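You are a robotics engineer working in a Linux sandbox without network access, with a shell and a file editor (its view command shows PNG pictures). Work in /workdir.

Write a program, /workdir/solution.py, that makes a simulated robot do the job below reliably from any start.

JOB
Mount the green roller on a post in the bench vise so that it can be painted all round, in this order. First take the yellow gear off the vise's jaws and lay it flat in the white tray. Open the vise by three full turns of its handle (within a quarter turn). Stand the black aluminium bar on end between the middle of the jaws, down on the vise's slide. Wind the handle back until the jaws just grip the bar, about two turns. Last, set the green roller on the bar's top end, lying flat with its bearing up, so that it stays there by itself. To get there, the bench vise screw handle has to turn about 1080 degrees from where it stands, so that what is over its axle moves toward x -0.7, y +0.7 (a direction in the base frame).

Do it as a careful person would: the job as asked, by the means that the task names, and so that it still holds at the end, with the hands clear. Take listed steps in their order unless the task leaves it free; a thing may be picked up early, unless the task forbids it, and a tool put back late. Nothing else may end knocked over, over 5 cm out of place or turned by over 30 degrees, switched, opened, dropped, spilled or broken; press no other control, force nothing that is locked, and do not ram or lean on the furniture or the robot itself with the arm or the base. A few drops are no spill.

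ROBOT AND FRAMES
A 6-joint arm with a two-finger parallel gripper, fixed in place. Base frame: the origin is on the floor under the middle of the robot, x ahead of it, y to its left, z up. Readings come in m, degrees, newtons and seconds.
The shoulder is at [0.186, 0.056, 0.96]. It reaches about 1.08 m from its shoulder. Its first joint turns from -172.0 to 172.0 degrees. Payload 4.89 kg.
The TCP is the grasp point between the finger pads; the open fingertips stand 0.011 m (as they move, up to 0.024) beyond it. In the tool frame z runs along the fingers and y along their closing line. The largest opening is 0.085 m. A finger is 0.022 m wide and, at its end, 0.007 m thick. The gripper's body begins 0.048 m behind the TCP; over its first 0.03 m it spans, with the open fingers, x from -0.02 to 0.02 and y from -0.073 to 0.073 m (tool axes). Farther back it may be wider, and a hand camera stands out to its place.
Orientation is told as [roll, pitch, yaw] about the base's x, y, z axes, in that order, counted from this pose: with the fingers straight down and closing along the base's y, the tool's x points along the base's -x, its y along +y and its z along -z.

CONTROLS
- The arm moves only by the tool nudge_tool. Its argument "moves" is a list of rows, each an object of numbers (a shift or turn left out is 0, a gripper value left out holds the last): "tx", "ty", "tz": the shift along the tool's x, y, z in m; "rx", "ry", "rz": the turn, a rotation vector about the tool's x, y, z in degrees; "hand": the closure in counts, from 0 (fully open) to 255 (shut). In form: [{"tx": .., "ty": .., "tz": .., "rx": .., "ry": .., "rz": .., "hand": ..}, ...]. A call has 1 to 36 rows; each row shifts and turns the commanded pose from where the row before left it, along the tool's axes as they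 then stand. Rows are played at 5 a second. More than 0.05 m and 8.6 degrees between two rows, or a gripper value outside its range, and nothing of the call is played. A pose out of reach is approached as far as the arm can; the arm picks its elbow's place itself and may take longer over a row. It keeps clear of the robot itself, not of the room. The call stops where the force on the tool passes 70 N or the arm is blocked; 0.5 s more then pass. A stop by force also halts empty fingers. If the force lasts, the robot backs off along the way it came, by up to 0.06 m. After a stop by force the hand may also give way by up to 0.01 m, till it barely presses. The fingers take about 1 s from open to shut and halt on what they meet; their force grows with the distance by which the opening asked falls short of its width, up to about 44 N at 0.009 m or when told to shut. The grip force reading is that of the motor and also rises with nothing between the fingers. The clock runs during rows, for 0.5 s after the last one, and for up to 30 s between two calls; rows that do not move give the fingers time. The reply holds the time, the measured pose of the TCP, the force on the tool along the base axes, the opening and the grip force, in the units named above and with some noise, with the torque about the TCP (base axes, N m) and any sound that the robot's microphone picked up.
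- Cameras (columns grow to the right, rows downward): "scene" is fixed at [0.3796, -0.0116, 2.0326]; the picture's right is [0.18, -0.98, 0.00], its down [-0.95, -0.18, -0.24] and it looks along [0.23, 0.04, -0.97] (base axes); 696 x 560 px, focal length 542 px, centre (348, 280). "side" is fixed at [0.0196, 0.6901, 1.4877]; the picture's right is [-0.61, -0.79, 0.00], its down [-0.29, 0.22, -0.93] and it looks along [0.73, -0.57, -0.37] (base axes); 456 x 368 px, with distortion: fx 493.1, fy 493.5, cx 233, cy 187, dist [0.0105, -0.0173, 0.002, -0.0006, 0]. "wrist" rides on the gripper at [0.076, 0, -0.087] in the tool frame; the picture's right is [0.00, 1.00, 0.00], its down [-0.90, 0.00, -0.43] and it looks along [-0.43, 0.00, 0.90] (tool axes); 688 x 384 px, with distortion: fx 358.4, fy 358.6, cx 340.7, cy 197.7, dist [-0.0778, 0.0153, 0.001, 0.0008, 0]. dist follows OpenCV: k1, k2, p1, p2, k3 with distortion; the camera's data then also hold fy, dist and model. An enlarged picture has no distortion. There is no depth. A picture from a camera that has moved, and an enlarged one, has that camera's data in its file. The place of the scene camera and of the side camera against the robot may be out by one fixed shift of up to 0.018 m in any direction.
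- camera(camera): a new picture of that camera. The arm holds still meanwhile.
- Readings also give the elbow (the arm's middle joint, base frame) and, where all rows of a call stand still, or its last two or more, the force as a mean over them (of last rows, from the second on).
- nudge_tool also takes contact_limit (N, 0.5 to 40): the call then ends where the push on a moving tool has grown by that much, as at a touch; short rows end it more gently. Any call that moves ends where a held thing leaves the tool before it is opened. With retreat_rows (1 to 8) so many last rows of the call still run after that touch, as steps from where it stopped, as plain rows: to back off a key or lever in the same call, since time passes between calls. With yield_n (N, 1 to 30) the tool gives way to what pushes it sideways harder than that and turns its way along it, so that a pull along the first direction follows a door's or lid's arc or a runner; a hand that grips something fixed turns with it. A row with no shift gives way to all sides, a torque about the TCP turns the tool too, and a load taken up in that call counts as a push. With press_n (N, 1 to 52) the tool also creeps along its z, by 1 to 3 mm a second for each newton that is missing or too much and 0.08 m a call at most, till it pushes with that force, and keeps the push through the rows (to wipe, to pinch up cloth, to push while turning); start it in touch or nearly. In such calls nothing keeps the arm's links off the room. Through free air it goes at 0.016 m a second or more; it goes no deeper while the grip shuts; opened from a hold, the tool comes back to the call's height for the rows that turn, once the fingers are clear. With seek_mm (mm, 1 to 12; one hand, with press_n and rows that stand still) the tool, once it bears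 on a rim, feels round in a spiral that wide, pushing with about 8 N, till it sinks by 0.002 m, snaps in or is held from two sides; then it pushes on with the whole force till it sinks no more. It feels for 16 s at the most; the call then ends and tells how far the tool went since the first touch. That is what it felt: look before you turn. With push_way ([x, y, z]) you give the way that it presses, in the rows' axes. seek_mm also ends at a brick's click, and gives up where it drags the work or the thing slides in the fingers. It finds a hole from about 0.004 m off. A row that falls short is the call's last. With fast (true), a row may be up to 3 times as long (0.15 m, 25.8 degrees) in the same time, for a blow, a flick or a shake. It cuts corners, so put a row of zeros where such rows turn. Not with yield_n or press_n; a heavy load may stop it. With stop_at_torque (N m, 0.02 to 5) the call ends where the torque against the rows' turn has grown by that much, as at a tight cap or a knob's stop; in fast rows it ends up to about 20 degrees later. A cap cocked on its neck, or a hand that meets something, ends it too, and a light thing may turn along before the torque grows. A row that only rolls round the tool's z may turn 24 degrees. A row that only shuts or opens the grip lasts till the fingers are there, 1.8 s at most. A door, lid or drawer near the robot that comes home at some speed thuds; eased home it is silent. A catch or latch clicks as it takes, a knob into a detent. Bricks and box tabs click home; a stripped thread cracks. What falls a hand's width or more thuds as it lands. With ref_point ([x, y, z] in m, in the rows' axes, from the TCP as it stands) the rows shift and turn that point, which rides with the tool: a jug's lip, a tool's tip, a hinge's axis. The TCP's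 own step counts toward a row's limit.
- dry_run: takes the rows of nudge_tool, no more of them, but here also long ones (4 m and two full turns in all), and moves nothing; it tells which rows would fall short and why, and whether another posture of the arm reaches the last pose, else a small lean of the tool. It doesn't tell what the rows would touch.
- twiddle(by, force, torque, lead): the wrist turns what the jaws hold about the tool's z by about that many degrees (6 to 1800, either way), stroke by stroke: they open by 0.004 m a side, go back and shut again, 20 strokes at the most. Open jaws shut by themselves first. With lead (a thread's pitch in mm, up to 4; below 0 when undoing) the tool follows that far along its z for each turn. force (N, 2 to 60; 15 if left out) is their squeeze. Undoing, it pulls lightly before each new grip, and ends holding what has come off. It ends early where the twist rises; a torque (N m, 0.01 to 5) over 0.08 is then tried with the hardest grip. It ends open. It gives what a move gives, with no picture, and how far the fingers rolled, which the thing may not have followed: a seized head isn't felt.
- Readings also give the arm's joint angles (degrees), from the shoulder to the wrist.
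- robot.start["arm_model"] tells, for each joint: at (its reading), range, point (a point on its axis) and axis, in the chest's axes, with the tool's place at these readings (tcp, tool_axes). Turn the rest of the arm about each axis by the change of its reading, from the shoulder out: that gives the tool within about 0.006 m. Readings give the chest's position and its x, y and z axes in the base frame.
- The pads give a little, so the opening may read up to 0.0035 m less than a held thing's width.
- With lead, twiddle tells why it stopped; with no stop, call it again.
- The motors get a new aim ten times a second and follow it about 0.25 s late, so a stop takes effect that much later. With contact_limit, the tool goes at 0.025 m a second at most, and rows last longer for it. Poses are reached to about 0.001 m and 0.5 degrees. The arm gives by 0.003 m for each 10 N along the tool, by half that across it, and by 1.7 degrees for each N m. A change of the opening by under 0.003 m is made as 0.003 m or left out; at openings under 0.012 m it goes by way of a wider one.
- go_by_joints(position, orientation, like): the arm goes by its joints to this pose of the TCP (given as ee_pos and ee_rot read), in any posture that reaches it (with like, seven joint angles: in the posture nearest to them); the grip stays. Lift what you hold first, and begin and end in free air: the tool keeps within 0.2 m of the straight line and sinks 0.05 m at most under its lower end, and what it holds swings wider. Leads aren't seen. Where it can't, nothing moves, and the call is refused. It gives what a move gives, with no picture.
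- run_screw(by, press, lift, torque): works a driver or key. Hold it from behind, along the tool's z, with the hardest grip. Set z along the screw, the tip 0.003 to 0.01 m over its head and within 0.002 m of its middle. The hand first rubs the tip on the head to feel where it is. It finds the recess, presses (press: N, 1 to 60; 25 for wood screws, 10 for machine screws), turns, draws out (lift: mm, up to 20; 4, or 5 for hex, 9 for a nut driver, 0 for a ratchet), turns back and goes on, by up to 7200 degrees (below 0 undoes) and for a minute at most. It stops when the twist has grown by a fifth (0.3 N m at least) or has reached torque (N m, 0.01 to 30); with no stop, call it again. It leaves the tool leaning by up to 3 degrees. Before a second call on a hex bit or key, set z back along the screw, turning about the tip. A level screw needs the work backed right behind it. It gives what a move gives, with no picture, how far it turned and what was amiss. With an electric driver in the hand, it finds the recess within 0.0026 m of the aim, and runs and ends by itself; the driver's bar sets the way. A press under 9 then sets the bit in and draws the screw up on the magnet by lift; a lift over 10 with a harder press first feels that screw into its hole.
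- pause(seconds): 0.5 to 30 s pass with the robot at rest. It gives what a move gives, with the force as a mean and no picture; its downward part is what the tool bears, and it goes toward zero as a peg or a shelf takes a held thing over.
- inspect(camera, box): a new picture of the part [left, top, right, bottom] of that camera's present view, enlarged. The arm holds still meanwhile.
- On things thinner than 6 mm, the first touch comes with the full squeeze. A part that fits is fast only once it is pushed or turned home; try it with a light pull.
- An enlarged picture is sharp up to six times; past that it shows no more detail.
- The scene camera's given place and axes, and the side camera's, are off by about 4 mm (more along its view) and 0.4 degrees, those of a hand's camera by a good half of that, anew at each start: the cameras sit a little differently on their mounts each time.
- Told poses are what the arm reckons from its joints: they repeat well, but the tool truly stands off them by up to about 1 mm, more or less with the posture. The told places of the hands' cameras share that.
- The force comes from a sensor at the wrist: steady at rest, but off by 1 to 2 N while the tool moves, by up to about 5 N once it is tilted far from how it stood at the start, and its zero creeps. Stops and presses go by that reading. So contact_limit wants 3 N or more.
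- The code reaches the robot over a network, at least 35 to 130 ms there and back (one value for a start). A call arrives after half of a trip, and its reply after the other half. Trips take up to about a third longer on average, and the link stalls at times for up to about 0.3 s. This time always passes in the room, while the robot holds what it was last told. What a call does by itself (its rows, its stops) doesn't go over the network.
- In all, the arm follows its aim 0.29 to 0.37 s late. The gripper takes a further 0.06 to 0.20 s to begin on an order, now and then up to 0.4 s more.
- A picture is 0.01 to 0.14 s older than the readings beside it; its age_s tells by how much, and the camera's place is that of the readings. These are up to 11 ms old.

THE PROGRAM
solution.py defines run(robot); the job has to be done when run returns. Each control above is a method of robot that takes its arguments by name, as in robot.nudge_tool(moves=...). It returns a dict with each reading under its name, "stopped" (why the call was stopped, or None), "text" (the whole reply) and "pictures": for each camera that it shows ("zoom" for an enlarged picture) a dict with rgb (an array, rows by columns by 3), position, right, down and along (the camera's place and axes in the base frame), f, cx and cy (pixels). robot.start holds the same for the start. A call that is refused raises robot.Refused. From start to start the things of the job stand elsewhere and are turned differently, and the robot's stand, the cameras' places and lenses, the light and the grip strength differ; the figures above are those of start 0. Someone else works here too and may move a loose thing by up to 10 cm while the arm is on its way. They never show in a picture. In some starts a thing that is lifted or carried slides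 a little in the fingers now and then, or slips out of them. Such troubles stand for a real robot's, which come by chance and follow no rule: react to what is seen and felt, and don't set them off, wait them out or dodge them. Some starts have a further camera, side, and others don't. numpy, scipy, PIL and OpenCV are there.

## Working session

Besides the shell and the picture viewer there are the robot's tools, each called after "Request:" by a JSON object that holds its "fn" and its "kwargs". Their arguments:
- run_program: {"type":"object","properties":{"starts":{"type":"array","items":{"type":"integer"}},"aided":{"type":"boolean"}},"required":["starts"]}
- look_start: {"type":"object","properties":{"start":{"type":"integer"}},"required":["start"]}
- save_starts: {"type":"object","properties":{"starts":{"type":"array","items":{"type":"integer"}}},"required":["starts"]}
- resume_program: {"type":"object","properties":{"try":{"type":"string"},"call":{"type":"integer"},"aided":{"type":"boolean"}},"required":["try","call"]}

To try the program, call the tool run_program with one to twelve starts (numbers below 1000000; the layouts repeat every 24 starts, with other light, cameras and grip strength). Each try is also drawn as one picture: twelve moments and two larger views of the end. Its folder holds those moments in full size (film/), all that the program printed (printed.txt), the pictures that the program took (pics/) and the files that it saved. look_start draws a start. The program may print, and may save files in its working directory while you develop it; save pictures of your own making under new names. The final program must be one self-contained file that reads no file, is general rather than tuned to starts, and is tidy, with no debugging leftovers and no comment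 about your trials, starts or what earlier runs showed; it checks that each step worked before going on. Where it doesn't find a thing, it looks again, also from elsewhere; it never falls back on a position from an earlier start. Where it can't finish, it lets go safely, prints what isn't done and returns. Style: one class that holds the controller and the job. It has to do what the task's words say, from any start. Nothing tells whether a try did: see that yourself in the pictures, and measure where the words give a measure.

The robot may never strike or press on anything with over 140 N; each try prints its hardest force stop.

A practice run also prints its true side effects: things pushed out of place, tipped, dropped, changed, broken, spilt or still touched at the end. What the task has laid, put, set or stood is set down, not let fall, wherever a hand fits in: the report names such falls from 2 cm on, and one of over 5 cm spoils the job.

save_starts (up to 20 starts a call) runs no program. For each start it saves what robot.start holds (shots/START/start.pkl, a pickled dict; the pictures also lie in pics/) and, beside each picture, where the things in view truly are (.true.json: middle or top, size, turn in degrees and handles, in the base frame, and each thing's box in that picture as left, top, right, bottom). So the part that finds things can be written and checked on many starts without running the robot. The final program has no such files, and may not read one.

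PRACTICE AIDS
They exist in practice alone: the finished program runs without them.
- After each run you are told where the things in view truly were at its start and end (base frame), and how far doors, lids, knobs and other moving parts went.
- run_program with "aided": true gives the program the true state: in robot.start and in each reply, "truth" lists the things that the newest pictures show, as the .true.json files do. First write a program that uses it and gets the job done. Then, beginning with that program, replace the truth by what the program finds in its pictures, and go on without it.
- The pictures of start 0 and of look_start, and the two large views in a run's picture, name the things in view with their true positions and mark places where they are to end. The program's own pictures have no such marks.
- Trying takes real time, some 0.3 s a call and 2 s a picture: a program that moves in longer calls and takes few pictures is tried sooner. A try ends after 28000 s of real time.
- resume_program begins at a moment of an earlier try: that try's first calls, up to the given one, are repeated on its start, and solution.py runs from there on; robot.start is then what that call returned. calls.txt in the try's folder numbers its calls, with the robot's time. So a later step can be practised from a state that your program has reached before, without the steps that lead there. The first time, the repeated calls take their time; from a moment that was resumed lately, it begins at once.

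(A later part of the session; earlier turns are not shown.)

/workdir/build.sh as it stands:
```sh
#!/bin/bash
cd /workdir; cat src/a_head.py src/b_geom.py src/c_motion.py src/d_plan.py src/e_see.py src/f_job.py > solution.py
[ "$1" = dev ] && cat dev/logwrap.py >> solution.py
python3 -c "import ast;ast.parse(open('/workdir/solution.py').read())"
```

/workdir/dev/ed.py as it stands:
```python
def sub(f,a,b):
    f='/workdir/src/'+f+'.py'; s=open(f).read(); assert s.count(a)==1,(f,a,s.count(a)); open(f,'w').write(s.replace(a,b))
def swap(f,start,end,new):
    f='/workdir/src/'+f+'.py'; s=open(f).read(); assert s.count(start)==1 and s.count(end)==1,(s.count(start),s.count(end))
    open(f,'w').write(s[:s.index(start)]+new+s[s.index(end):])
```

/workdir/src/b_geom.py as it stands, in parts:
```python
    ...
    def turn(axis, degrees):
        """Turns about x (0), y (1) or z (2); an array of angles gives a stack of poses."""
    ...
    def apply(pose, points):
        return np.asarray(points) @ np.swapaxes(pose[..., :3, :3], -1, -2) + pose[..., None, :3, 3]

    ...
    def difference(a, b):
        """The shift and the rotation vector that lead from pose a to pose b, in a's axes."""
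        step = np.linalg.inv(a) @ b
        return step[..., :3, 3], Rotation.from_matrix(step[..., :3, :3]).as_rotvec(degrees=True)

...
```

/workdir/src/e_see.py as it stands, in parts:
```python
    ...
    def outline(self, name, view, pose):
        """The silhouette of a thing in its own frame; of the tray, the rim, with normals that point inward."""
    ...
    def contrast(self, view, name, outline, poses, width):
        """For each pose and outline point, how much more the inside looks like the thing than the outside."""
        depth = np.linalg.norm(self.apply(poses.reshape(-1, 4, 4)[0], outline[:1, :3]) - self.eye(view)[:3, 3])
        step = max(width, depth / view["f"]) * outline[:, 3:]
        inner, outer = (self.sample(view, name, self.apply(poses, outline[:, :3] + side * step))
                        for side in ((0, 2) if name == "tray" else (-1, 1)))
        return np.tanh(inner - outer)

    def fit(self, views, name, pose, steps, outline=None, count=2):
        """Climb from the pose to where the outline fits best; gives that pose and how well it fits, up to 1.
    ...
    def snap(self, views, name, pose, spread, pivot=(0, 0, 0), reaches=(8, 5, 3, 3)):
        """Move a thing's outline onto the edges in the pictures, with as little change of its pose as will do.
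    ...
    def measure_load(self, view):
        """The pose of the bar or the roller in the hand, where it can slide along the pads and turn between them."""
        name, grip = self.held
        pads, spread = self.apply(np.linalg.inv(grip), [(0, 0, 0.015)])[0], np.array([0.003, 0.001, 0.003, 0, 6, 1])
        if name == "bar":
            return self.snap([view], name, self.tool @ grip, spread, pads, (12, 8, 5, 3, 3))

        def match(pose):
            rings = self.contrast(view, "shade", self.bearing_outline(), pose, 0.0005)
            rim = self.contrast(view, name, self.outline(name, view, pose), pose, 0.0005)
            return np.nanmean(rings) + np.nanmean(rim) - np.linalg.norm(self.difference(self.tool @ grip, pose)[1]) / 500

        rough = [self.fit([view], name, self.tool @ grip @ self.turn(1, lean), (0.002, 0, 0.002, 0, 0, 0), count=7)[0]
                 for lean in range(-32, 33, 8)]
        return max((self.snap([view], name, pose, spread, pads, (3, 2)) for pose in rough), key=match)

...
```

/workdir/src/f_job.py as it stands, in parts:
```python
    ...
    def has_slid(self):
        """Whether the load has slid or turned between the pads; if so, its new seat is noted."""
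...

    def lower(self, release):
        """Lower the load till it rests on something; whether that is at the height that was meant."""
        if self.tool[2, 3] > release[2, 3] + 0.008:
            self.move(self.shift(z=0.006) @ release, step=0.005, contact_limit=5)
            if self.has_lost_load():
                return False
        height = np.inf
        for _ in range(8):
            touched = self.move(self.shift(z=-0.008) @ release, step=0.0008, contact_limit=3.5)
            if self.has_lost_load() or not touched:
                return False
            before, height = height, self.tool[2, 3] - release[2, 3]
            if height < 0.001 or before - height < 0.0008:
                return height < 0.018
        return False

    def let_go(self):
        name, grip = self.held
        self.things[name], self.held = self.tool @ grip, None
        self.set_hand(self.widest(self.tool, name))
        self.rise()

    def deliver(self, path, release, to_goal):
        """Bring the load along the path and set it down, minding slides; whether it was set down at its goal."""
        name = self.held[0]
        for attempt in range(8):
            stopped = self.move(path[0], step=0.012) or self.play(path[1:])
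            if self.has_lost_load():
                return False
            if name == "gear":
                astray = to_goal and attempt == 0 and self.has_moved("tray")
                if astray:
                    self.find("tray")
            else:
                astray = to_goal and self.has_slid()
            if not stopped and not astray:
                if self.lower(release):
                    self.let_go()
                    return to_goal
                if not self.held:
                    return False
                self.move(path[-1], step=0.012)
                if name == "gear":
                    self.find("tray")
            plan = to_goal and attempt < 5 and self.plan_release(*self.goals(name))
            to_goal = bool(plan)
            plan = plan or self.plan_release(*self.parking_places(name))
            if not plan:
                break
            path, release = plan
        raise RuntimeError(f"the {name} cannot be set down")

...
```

```bash
cd /workdir; python3 - <<'E'
import sys; sys.path.insert(0,'dev')
from ed import *
sub('f_job','''    def lower(self, release):
        """Lower the load till it rests on something; whether that is at the height that was meant."""
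''','''    def lower(self, release, tolerance):
        """Lower the load till it rests on something; whether that is near the height that was meant."""
''')
sub('f_job','return height < 0.018','return height < tolerance')
sub('f_job','''                if self.lower(release):
                    self.let_go()
''','''                onto_post = to_goal and name == "roller"
                if self.lower(release, 0.006 if onto_post else 0.018) and not (onto_post and self.has_slid()):
                    self.let_go()
''')
sub('e_see','''            rim = self.contrast(view, name, self.outline(name, view, pose), pose, 0.0005)
            return np.nanmean(rings) + np.nanmean(rim) - np.linalg.norm(self.difference(self.tool @ grip, pose)[1]) / 500

        rough = [self.fit([view], name, self.tool @ grip @ self.turn(1, lean), (0.002, 0, 0.002, 0, 0, 0), count=7)[0]
''','''            rim = self.contrast(view, name, self.outline(name, view, pose), pose, 0.0005)
            return np.nanmean(rings) + np.nanmean(rim) - np.linalg.norm(self.difference(noted, pose)[1]) / 500

        rough = [self.fit([view], name, noted @ self.turn(1, lean), (0.002, 0, 0.002, 0, 0, 0), count=7)[0]
''')
sub('e_see','''        pads, spread = self.apply(np.linalg.inv(grip), [(0, 0, 0.015)])[0], np.array([0.003, 0.001, 0.003, 0, 6, 1])
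        if name == "bar":
            return self.snap([view], name, self.tool @ grip, spread, pads, (12, 8, 5, 3, 3))
''','''        noted, pads = self.tool @ grip, self.apply(np.linalg.inv(grip), [(0, 0, 0.015)])[0]
        spread = np.array([0.003, 0.001, 0.003, 0, 6, 1])
        if name == "bar":
            return self.snap([view], name, noted, spread, pads, (12, 8, 5, 3, 3))
''')
E
./build.sh dev; sed -n '/def deliver/,/def bring/p' src/f_job.py
```

```text
    def deliver(self, path, release, to_goal):
        """Bring the load along the path and set it down, minding slides; whether it was set down at its goal."""
        name = self.held[0]
        for attempt in range(8):
            stopped = self.move(path[0], step=0.012) or self.play(path[1:])
            if self.has_lost_load():
                return False
            if name == "gear":
                astray = to_goal and attempt == 0 and self.has_moved("tray")
                if astray:
                    self.find("tray")
            else:
                astray = to_goal and self.has_slid()
            if not stopped and not astray:
                onto_post = to_goal and name == "roller"
                if self.lower(release, 0.006 if onto_post else 0.018) and not (onto_post and self.has_slid()):
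                    self.let_go()
                    return to_goal
                if not self.held:
                    return False
                self.move(path[-1], step=0.012)
                if name == "gear":
                    self.find("tray")
            plan = to_goal and attempt < 5 and self.plan_release(*self.goals(name))
            to_goal = bool(plan)
            plan = plan or self.plan_release(*self.parking_places(name))
            if not plan:
                break
            path, release = plan
        raise RuntimeError(f"the {name} cannot be set down")

    def bring(self, name, is_placed):
```

Request:
{"fn": "run_program", "kwargs": {"starts": [113,123,126,127,128,129]}}

```text
start 113: the program ran to its end; ended at 264 s after 104 calls; force stops 0; side effects: none; picture: runs/031_start113/film.png
truly, at the start (base frame, m): printed gear middle [0.22, -0.75, 1.051], turned -180.0 degrees; flake tray top [0.83, -0.755, 0.889], turned -90.0 degrees; bench vise screw handle middle [0.137, -0.745, 0.927], turned to 360.0 degrees (shut -1080.0, open 5400.0); profile offcut middle [0.461, -0.72, 0.895], turned -6.0 degrees; printed roller middle [0.71, -0.75, 0.893], turned -180.0 degrees
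truly, at the end (base frame, m): printed gear middle [0.818, -0.756, 0.898], turned -143.0 degrees; flake tray top [0.83, -0.755, 0.889], turned -90.0 degrees; bench vise screw handle middle [0.133, -0.723, 0.933], turned to 688.9 degrees (shut -1080.0, open 5400.0); profile offcut middle [0.213, -0.744, 1.025], turned -90.0 degrees; printed roller middle [0.214, -0.742, 1.093], turned 111.0 degrees; second printed roller bearing middle [0.214, -0.742, 1.104], slid to 0.0 (shut 0.0, open 0.006); bench vise jaw middle [0.241, -0.745, 0.965], slid to 0.0077 (shut -0.012, open 0.06); green-trim printer print button middle [0.371, -1.017, 1.296], slid to -0.0 (shut 0.0, open 0.003); green-trim printer home button middle [0.398, -1.017, 1.296], slid to -0.0 (shut 0.0, open 0.003); green-trim printer unload button middle [0.425, -1.017, 1.296], slid to -0.0 (shut 0.0, open 0.003); green-trim printer load button middle [0.452, -1.017, 1.296], slid to -0.0 (shut 0.0, open 0.003); green-trim printer heat button middle [0.479, -1.017, 1.296], slid to -0.0 (shut 0.0, open 0.003); green-trim printer print head middle [0.495, -0.984, 1.103], slid to 0.0 (shut -0.08, open 0.14); green-trim printer feed tube middle [0.593, -0.943, 1.244]; test cube middle [0.465, -0.925, 0.973], turned -170.0 degrees; green-trim printer gantry middle [0.516, -1.006, 1.1], slid to -0.0 (shut -0.09, open 0.095)
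truly, parts that move: bench vise screw handle turns from -1080 (shut) to 5400 (open) degrees: 360 at the start, 360 to 1436.5 on the way, 688.9 at the end; bench vise jaw slides from -12 (shut) to 60 (open) mm: 4 at the start, 4 to 16 on the way, 7.7 at the end; green-trim printer print button slides from 0 (shut) to 3 (open) mm: -0 at the start, -0 to -0 on the way, -0 at the end; green-trim printer home button slides from 0 (shut) to 3 (open) mm: -0 at the start, -0 to -0 on the way, -0 at the end; green-trim printer unload button slides from 0 (shut) to 3 (open) mm: -0 at the start, -0 to -0 on the way, -0 at the end; green-trim printer print head slides from -80 (shut) to 140 (open) mm: 0 at the start, 0 to 0 on the way, 0 at the end; green-trim printer load button slides from 0 (shut) to 3 (open) mm: -0 at the start, -0 to -0 on the way, -0 at the end; green-trim printer heat button slides from 0 (shut) to 3 (open) mm: -0 at the start, -0 to -0 on the way, -0 at the end
The roller is mounted on the bar.

start 123: the program ran to its end; ended at 275 s after 112 calls; force stops 0; side effects: none; picture: runs/031_start123/film.png
truly, at the start (base frame, m): printed gear middle [0.55, 0.32, 1.051], turned -90.0 degrees; flake tray top [0.542, 0.944, 0.889], turned -9.0 degrees; bench vise screw handle middle [0.545, 0.236, 0.927], turned to 360.0 degrees (shut -1080.0, open 5400.0); profile offcut middle [0.556, 0.611, 0.895], turned -74.0 degrees; printed roller middle [0.55, 0.81, 0.893], turned -90.0 degrees; bench vise jaw middle [0.545, 0.344, 0.965], slid to 0.004 (shut -0.012, open 0.06)
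truly, at the end (base frame, m): printed gear middle [0.543, 0.947, 0.898], turned 12.0 degrees; flake tray top [0.542, 0.944, 0.889], turned -9.0 degrees; bench vise screw handle middle [0.524, 0.233, 0.932], turned to 690.7 degrees (shut -1080.0, open 5400.0); profile offcut middle [0.546, 0.313, 1.025], turned -2.0 degrees; printed roller middle [0.546, 0.313, 1.093], turned -128.0 degrees; second printed roller bearing middle [0.546, 0.313, 1.104], slid to 0.0 (shut 0.0, open 0.006); bench vise jaw middle [0.545, 0.34, 0.965], slid to 0.0077 (shut -0.012, open 0.06); green-trim printer print button middle [0.817, 0.471, 1.296], slid to -0.0 (shut 0.0, open 0.003); green-trim printer home button middle [0.817, 0.498, 1.296], slid to -0.0 (shut 0.0, open 0.003); green-trim printer unload button middle [0.817, 0.525, 1.296], slid to -0.0 (shut 0.0, open 0.003); green-trim printer load button middle [0.817, 0.552, 1.296], slid to -0.0 (shut 0.0, open 0.003); green-trim printer heat button middle [0.817, 0.579, 1.296], slid to -0.0 (shut 0.0, open 0.003); green-trim printer print head middle [0.784, 0.595, 1.103], slid to 0.0 (shut -0.08, open 0.14); test cube middle [0.725, 0.565, 0.973], turned -80.0 degrees
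truly, parts that move: bench vise screw handle turns from -1080 (shut) to 5400 (open) degrees: 360 at the start, 360 to 1438.8 on the way, 690.7 at the end; bench vise jaw slides from -12 (shut) to 60 (open) mm: 4 at the start, 4 to 16 on the way, 7.7 at the end; green-trim printer print button slides from 0 (shut) to 3 (open) mm: -0 at the start, -0 to -0 on the way, -0 at the end; green-trim printer home button slides from 0 (shut) to 3 (open) mm: -0 at the start, -0 to -0 on the way, -0 at the end; green-trim printer unload button slides from 0 (shut) to 3 (open) mm: -0 at the start, -0 to -0 on the way, -0 at the end; green-trim printer print head slides from -80 (shut) to 140 (open) mm: 0 at the start, 0 to 0 on the way, 0 at the end; green-trim printer load button slides from 0 (shut) to 3 (open) mm: -0 at the start, -0 to -0 on the way, -0 at the end; green-trim printer heat button slides from 0 (shut) to 3 (open) mm: -0 at the start, -0 to -0 on the way, -0 at the end
The roller is mounted on the bar.

start 126: the program ran to its end; ended at 233 s after 100 calls; force stops 0; side effects: none; picture: runs/031_start126/film.png
truly, at the start (base frame, m): printed gear middle [0.545, -0.375, 1.051], turned -135.0 degrees; flake tray top [1.005, 0.089, 0.889], turned 119.0 degrees; bench vise screw handle middle [0.482, -0.43, 0.927], turned to 360.0 degrees (shut -1080.0, open 5400.0); profile offcut middle [0.799, -0.082, 0.895], turned -120.0 degrees; bench vise jaws top [0.539, -0.373, 0.977], turned -135.0 degrees; printed roller middle [0.891, -0.028, 0.893], turned -135.0 degrees
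truly, at the end (base frame, m): printed gear middle [1.004, 0.089, 0.898], turned -135.0 degrees; flake tray top [1.005, 0.089, 0.889], turned 119.0 degrees; bench vise screw handle middle [0.465, -0.418, 0.932], turned to 690.8 degrees (shut -1080.0, open 5400.0); profile offcut middle [0.534, -0.374, 1.025], turned 135.0 degrees; printed roller middle [0.534, -0.375, 1.093], turned -172.0 degrees; second printed roller bearing middle [0.534, -0.375, 1.104], slid to 0.0 (shut 0.0, open 0.006); green-trim printer print button middle [0.84, -0.456, 1.296], slid to -0.0 (shut 0.0, open 0.003); green-trim printer home button middle [0.859, -0.437, 1.296], slid to -0.0 (shut 0.0, open 0.003); bench vise jaw middle [0.556, -0.357, 0.965], slid to 0.0077 (shut -0.012, open 0.06); green-trim printer unload button middle [0.878, -0.418, 1.296], slid to -0.0 (shut 0.0, open 0.003); green-trim printer load button middle [0.897, -0.399, 1.296], slid to -0.0 (shut 0.0, open 0.003); green-trim printer heat button middle [0.916, -0.38, 1.296], slid to -0.0 (shut 0.0, open 0.003); green-trim printer print head middle [0.904, -0.346, 1.103], slid to 0.0 (shut -0.08, open 0.14); green-trim printer feed tube middle [0.945, -0.247, 1.244]; green-trim printer gantry middle [0.934, -0.346, 1.1], slid to -0.0 (shut -0.09, open 0.095); test cube middle [0.842, -0.325, 0.973], turned -125.0 degrees
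truly, parts that move: bench vise screw handle turns from -1080 (shut) to 5400 (open) degrees: 360 at the start, 360 to 1438.3 on the way, 690.8 at the end; bench vise jaw slides from -12 (shut) to 60 (open) mm: 4 at the start, 4 to 16 on the way, 7.7 at the end; green-trim printer print button slides from 0 (shut) to 3 (open) mm: -0 at the start, -0 to -0 on the way, -0 at the end; green-trim printer home button slides from 0 (shut) to 3 (open) mm: -0 at the start, -0 to -0 on the way, -0 at the end; green-trim printer unload button slides from 0 (shut) to 3 (open) mm: -0 at the start, -0 to -0 on the way, -0 at the end; green-trim printer print head slides from -80 (shut) to 140 (open) mm: 0 at the start, 0 to 0 on the way, 0 at the end; green-trim printer load button slides from 0 (shut) to 3 (open) mm: -0 at the start, -0 to -0 on the way, -0 at the end; green-trim printer heat button slides from 0 (shut) to 3 (open) mm: -0 at the start, -0 to -0 on the way, -0 at the end
The roller is mounted on the bar.

start 127: the program ran to its end; ended at 253 s after 108 calls; force stops 0; side effects: none; picture: runs/031_start127/film.png
truly, at the start (base frame, m): printed gear middle [0.6, 0.27, 1.051], turned -90.0 degrees; flake tray top [0.6, 0.874, 0.889], turned 167.0 degrees; bench vise screw handle middle [0.595, 0.186, 0.927], turned to 360.0 degrees (shut -1080.0, open 5400.0); profile offcut middle [0.562, 0.628, 0.895], turned -110.0 degrees; bench vise jaws top [0.595, 0.267, 0.977], turned -90.0 degrees; printed roller middle [0.6, 0.76, 0.893], turned -90.0 degrees; bench vise jaw middle [0.595, 0.294, 0.965], slid to 0.004 (shut -0.012, open 0.06)
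truly, at the end (base frame, m): printed gear middle [0.6, 0.873, 0.898], turned -97.0 degrees; flake tray top [0.6, 0.874, 0.889], turned 167.0 degrees; bench vise screw handle middle [0.574, 0.183, 0.932], turned to 690.4 degrees (shut -1080.0, open 5400.0); profile offcut middle [0.594, 0.263, 1.025], turned -180.0 degrees; bench vise jaws top [0.595, 0.267, 0.977], turned -90.0 degrees; printed roller middle [0.594, 0.263, 1.093], turned -128.0 degrees; second printed roller bearing middle [0.594, 0.263, 1.104], slid to 0.0 (shut 0.0, open 0.006); bench vise jaw middle [0.595, 0.29, 0.965], slid to 0.0077 (shut -0.012, open 0.06); green-trim printer print button middle [0.867, 0.421, 1.296], slid to -0.0 (shut 0.0, open 0.003); green-trim printer home button middle [0.867, 0.448, 1.296], slid to -0.0 (shut 0.0, open 0.003); green-trim printer unload button middle [0.867, 0.475, 1.296], slid to -0.0 (shut 0.0, open 0.003); green-trim printer load button middle [0.867, 0.502, 1.296], slid to -0.0 (shut 0.0, open 0.003); green-trim printer heat button middle [0.867, 0.529, 1.296], slid to -0.0 (shut 0.0, open 0.003); green-trim printer print head middle [0.834, 0.545, 1.103], slid to 0.0 (shut -0.08, open 0.14); test cube middle [0.775, 0.515, 0.973], turned -80.0 degrees; green-trim printer gantry middle [0.856, 0.565, 1.1], slid to -0.0 (shut -0.09, open 0.095)
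truly, parts that move: bench vise screw handle turns from -1080 (shut) to 5400 (open) degrees: 360 at the start, 360 to 1438 on the way, 690.4 at the end; bench vise jaw slides from -12 (shut) to 60 (open) mm: 4 at the start, 4 to 16 on the way, 7.7 at the end; green-trim printer print button slides from 0 (shut) to 3 (open) mm: -0 at the start, -0 to -0 on the way, -0 at the end; green-trim printer home button slides from 0 (shut) to 3 (open) mm: -0 at the start, -0 to -0 on the way, -0 at the end; green-trim printer unload button slides from 0 (shut) to 3 (open) mm: -0 at the start, -0 to -0 on the way, -0 at the end; green-trim printer print head slides from -80 (shut) to 140 (open) mm: 0 at the start, 0 to 0 on the way, 0 at the end; green-trim printer load button slides from 0 (shut) to 3 (open) mm: -0 at the start, -0 to -0 on the way, -0 at the end; green-trim printer heat button slides from 0 (shut) to 3 (open) mm: -0 at the start, -0 to -0 on the way, -0 at the end
The roller is mounted on the bar.

start 128: the program ran to its end; ended at 286 s after 124 calls; force stops 0; side effects: none; picture: runs/031_start128/film.png
truly, at the start (base frame, m): printed gear middle [0.55, 0.32, 1.051], turned -90.0 degrees; flake tray top [0.555, 0.93, 0.889], turned 0.0 degrees; bench vise screw handle middle [0.545, 0.236, 0.927], turned to 360.0 degrees (shut -1080.0, open 5400.0); profile offcut middle [0.597, 0.571, 0.895], turned 94.0 degrees; bench vise jaws top [0.545, 0.317, 0.977], turned -90.0 degrees; printed roller middle [0.55, 0.81, 0.893], turned -90.0 degrees; bench vise jaw middle [0.545, 0.344, 0.965], slid to 0.004 (shut -0.012, open 0.06)
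truly, at the end (base frame, m): printed gear middle [0.556, 0.914, 0.898], turned -159.0 degrees; flake tray top [0.555, 0.93, 0.889], turned 0.0 degrees; bench vise screw handle middle [0.52, 0.233, 0.934], turned to 685.3 degrees (shut -1080.0, open 5400.0); profile offcut middle [0.549, 0.313, 1.025], turned 0.0 degrees; bench vise jaws top [0.545, 0.317, 0.977], turned -90.0 degrees; printed roller middle [0.548, 0.314, 1.093], turned -22.0 degrees; second printed roller bearing middle [0.548, 0.314, 1.104], slid to 0.0 (shut 0.0, open 0.006); bench vise jaw middle [0.545, 0.341, 0.965], slid to 0.0076 (shut -0.012, open 0.06); green-trim printer print button middle [0.817, 0.471, 1.296], slid to -0.0 (shut 0.0, open 0.003); green-trim printer home button middle [0.817, 0.498, 1.296], slid to -0.0 (shut 0.0, open 0.003); green-trim printer unload button middle [0.817, 0.525, 1.296], slid to -0.0 (shut 0.0, open 0.003); green-trim printer load button middle [0.817, 0.552, 1.296], slid to -0.0 (shut 0.0, open 0.003); green-trim printer heat button middle [0.817, 0.579, 1.296], slid to -0.0 (shut 0.0, open 0.003); green-trim printer print head middle [0.784, 0.595, 1.103], slid to 0.0 (shut -0.08, open 0.14); test cube middle [0.725, 0.565, 0.973], turned -80.0 degrees; green-trim printer gantry middle [0.806, 0.615, 1.1], slid to -0.0 (shut -0.09, open 0.095)
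truly, parts that move: bench vise screw handle turns from -1080 (shut) to 5400 (open) degrees: 360 at the start, 360 to 1439.1 on the way, 685.3 at the end; bench vise jaw slides from -12 (shut) to 60 (open) mm: 4 at the start, 4 to 16 on the way, 7.6 at the end; green-trim printer print button slides from 0 (shut) to 3 (open) mm: -0 at the start, -0 to -0 on the way, -0 at the end; green-trim printer home button slides from 0 (shut) to 3 (open) mm: -0 at the start, -0 to -0 on the way, -0 at the end; green-trim printer unload button slides from 0 (shut) to 3 (open) mm: -0 at the start, -0 to -0 on the way, -0 at the end; green-trim printer print head slides from -80 (shut) to 140 (open) mm: 0 at the start, 0 to 0 on the way, 0 at the end; green-trim printer load button slides from 0 (shut) to 3 (open) mm: -0 at the start, -0 to -0 on the way, -0 at the end; green-trim printer heat button slides from 0 (shut) to 3 (open) mm: -0 at the start, -0 to -0 on the way, -0 at the end
The roller is mounted on the bar.

start 129: the program ran to its end; ended at 261 s after 109 calls; force stops 0; side effects: none; picture: runs/031_start129/film.png
truly, at the start (base frame, m): printed gear middle [0.545, -0.445, 1.051], turned -135.0 degrees; flake tray top [1.0, -0.005, 0.889], turned 134.0 degrees; bench vise screw handle middle [0.482, -0.501, 0.927], turned to 360.0 degrees (shut -1080.0, open 5400.0); profile offcut middle [0.833, -0.222, 0.895], turned -145.0 degrees; printed roller middle [0.891, -0.099, 0.893], turned -135.0 degrees
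truly, at the end (base frame, m): printed gear middle [0.999, -0.007, 0.898], turned -76.0 degrees; flake tray top [1.0, -0.005, 0.889], turned 134.0 degrees; bench vise screw handle middle [0.464, -0.488, 0.932], turned to 690.4 degrees (shut -1080.0, open 5400.0); profile offcut middle [0.536, -0.447, 1.025], turned 135.0 degrees; printed roller middle [0.535, -0.446, 1.093], turned -173.0 degrees; second printed roller bearing middle [0.535, -0.446, 1.104], slid to 0.0 (shut 0.0, open 0.006); bench vise jaw middle [0.556, -0.427, 0.965], slid to 0.0077 (shut -0.012, open 0.06); green-trim printer print button middle [0.84, -0.527, 1.296], slid to -0.0 (shut 0.0, open 0.003); green-trim printer home button middle [0.859, -0.508, 1.296], slid to -0.0 (shut 0.0, open 0.003); green-trim printer unload button middle [0.878, -0.489, 1.296], slid to -0.0 (shut 0.0, open 0.003); green-trim printer load button middle [0.897, -0.47, 1.296], slid to -0.0 (shut 0.0, open 0.003); green-trim printer heat button middle [0.916, -0.451, 1.296], slid to -0.0 (shut 0.0, open 0.003); green-trim printer print head middle [0.904, -0.416, 1.103], slid to 0.0 (shut -0.08, open 0.14); test cube middle [0.842, -0.396, 0.973], turned -125.0 degrees
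truly, parts that move: bench vise screw handle turns from -1080 (shut) to 5400 (open) degrees: 360 at the start, 360 to 1438.4 on the way, 690.4 at the end; bench vise jaw slides from -12 (shut) to 60 (open) mm: 4 at the start, 4 to 16 on the way, 7.7 at the end; green-trim printer print button slides from 0 (shut) to 3 (open) mm: -0 at the start, -0 to -0 on the way, -0 at the end; green-trim printer home button slides from 0 (shut) to 3 (open) mm: -0 at the start, -0 to -0 on the way, -0 at the end; green-trim printer unload button slides from 0 (shut) to 3 (open) mm: -0 at the start, -0 to -0 on the way, -0 at the end; green-trim printer print head slides from -80 (shut) to 140 (open) mm: 0 at the start, 0 to 0 on the way, 0 at the end; green-trim printer load button slides from 0 (shut) to 3 (open) mm: -0 at the start, -0 to -0 on the way, -0 at the end; green-trim printer heat button slides from 0 (shut) to 3 (open) mm: -0 at the start, -0 to -0 on the way, -0 at the end
The roller is mounted on the bar.
```

```bash
cd /workdir; python3 dev/brief.py 031 | grep -v push; sed -n '/look_at_gap/,/push_on/p' runs/031_start113/log.txt | tail -n +4 | cut -c1-160 | head -24; grep -A8 "take roller" runs/031_start123/log.txt | cut -c1-170; grep calibrate runs/031_start113/log.txt runs/030_start113/log.txt runs/027_start17/log.txt| cut -c1-220
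```

```text
== 113 cal 0.49 err 0.8,4.1,-1.1 |gear dz0.3 gap17.5 gap29.0 |bar dz0.4 post0.53 post0.57 |roller slid dz-1.0 
== 123 cal 0.46 err -0.1,0.6,-0.3 |gear dz0.1 gap17.3 gap29.1 |bar dz-0.6 post0.46 post0.47 MOVED-roller |roller dz0.3 
== 126 cal 0.58 err -0.1,0.7,-0.6 |gear dz1.9 gap17.4 gap29.1 |bar dz0.5 post0.59 post0.56 |roller dz0.1 
== 127 cal 0.51 err -0.9,1.1,-0.4 |gear dz-0.0 gap17.3 gap28.7 MOVED-bar |bar dz-0.6 post0.56 post0.63 |roller dz0.4 
== 128 cal 0.44 err -0.4,-0.8,-0.2 |gear dz0.5 gap17.4 gap29.1 MOVED-bar |bar dz0.8 |bar dz2.7 post0.51 post0.58 |roller dz0.5 
== 129 cal 0.60 err -0.7,0.5,-0.5 |gear dz-0.9 gap17.4 gap28.8 MOVED-bar |bar dz-0.3 post0.60 post0.61 |roller dz0.3 
 #41 [118] look_at_gap -> 0.029  (0.2s)
     #43 [122] look_at [-0.2396 -0.024   0.895 ] bar -> wrist tool P[-214.    -8.8 1004.4] y-150 t25.1 (0.1s)
     #43 [122] search bar -> (P[-237.3  -26.8  895. ] y174 t0.0, 0.8787)  (0.5s)
   #43 [122] find bar -> P[-237.3  -26.8  895. ] y174 t0.0  (0.6s)
   #43 [122] plan_transfer bar -> (P[-279.1  -22.7  910.7] y-6 t0.0, arr(32, 4, 4), P[  14.   -15.7 1067. ] y-156 t90.0, True)  (0.1s)
     #46 [130] refine bar P[-237.3  -26.8  895. ] y174 t0.0 -> (P[-235.6  -26.7  895. ] y174 t0.0, 0.9517)  (0.1s)
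   #46 [130] has_moved bar -> False  (0.2s)
 #48 [134] take bar -> (arr(32, 4, 4), P[  14.   -15.7 1067. ] y-156 t90.0, True) grip [42.  -0.  15.7] load P[-237.   -26.6  895.1] y174 t0.1 gap 0.0201 37.2N 
   #51 [143] has_slid -> False grip [42.  -0.  15.7] load P[  13.4   -1.1 1120.7] y-83 t89.8 gap 0.0201 36.2N (0.1s)
     #53 STOP stopped in row 10: the force on the tool changed by as much as was ask [-1.6 -1.1 -0.9] 0.0201
   #53 [150] lower P[  14.   -15.7 1067. ] y-156 t90.0 0.018 -> True dz 0.4 (0.0s)
 #55 [154] deliver -> True  (0.1s)
   #58 [160] look_at (0.014, 0, 1.042) bar -5 (82, 90, 98, 262, 270, 278) -> wrist tool P[  13.6  -59.7 1202.7] y-90 t5.3 (0.0s)
   #58 [160] measure_post -> (P[  14.5    1.  1025. ] y90 t90.0, 0.5281)  (0.0s)
 #58 [160] bar_stands -> True post [0.0145 0.001  1.085 ] (0.1s)
 #63 [184] wind -> None  (0.2s)
 #64 [186] push_on_handle -> [ 2.0125 -0.6632 -1.7   ] ang 420 (0.0s)
 #100 [254] take roller -> (arr(25, 4, 4), P[  11.2    0.9 1108.8] y180 t10.0, True) grip [-2.8  0.  23.7] load P[-399.6  -12.2  885.4] y30 t0.1 gap 0.0500 30.8N (1.2s)
   #103 [261] has_slid -> False grip [-2.8  0.  23.7] load P[  10.3    1.  1099.2] y0 t0.5 gap 0.0500 30.8N (0.5s)
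     #105 STOP stopped in row 10: the force on the tool changed by as much as was ask [ 0.3 -0.5  0.8] 0.0496
   #105 [266] lower P[  11.2    0.9 1108.8] y180 t10.0 0.006 -> True dz 0.3 (0.0s)
   #106 [266] has_slid -> False grip [-2.8  0.  23.7] load P[  10.5    1.2 1085.3] y-0 t0.3 gap 0.0496 29.1N (0.5s)
 #108 [269] deliver -> True  (1.0s)
   #111 [272] look_at [0.0105 0.0012 1.0853] roller -> wrist tool P[  40.     1.7 1193.8] y-180 t25.2 (0.0s)
   #111 [272] search roller -> (P[  10.4    0.9 1085. ] y0 t0.0, 0.964)  (0.1s)
 #111 [272] find roller -> P[  10.4    0.9 1085. ] y0 t0.0  (0.1s)
runs/031_start113/log.txt: #7 [15] calibrate -> 0.4851 vise P[ 224.1 -740.9    0. ] y179 t0.0 178.95 mount (array([0.001 , 0.0005, 0.002 ]), array([ 0.067 , -0.5145,  0.3797])) (1.8s)
runs/030_start113/log.txt: #7 [19] calibrate -> 0.4752 vise P[ 224.  -740.9    0. ] y179 t0.0 178.95 mount (array([0.001 , 0.0004, 0.002 ]), array([ 0.0577, -0.504 ,  0.3844])) (4.7s)
runs/027_start17/log.txt: #7 [20] calibrate -> 0.5467 vise P[ 223.5 -742.2    0. ] y180 t0.0 179.72 mount (array([ 0.0006,  0.    , -0.0033]), array([-0.0854,  0.4304,  0.1644])) (3.4s)
```

```bash
cd /workdir && ls && wc -l src/*.py && cat build.sh && ls runs | tail -30
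```

```text
build.sh
dev
drop.sh
pics
runs
shots
solution.py
src
src_v015
src_v018
src_v020
src_v029
start0
summ.py
summ2.py
v
   88 src/a_head.py
  284 src/b_geom.py
   90 src/c_motion.py
  211 src/d_plan.py
  336 src/e_see.py
  364 src/f_job.py
 1373 total
#!/bin/bash
cd /workdir; cat src/a_head.py src/b_geom.py src/c_motion.py src/d_plan.py src/e_see.py src/f_job.py > solution.py
[ "$1" = dev ] && cat dev/logwrap.py >> solution.py
python3 -c "import ast;ast.parse(open('/workdir/solution.py').read())"
028_start107
028_start108
028_start109
028_start98
029_start105
029_start106
029_start107
029_start109
029_start110
029_start111
029_start112
029_start98
030_start113
030_start114
030_start116
030_start117
030_start118
030_start119
030_start120
030_start121
030_start122
030_start123
030_start124
030_start125
031_start113
031_start123
031_start126
031_start127
031_start128
031_start129
```

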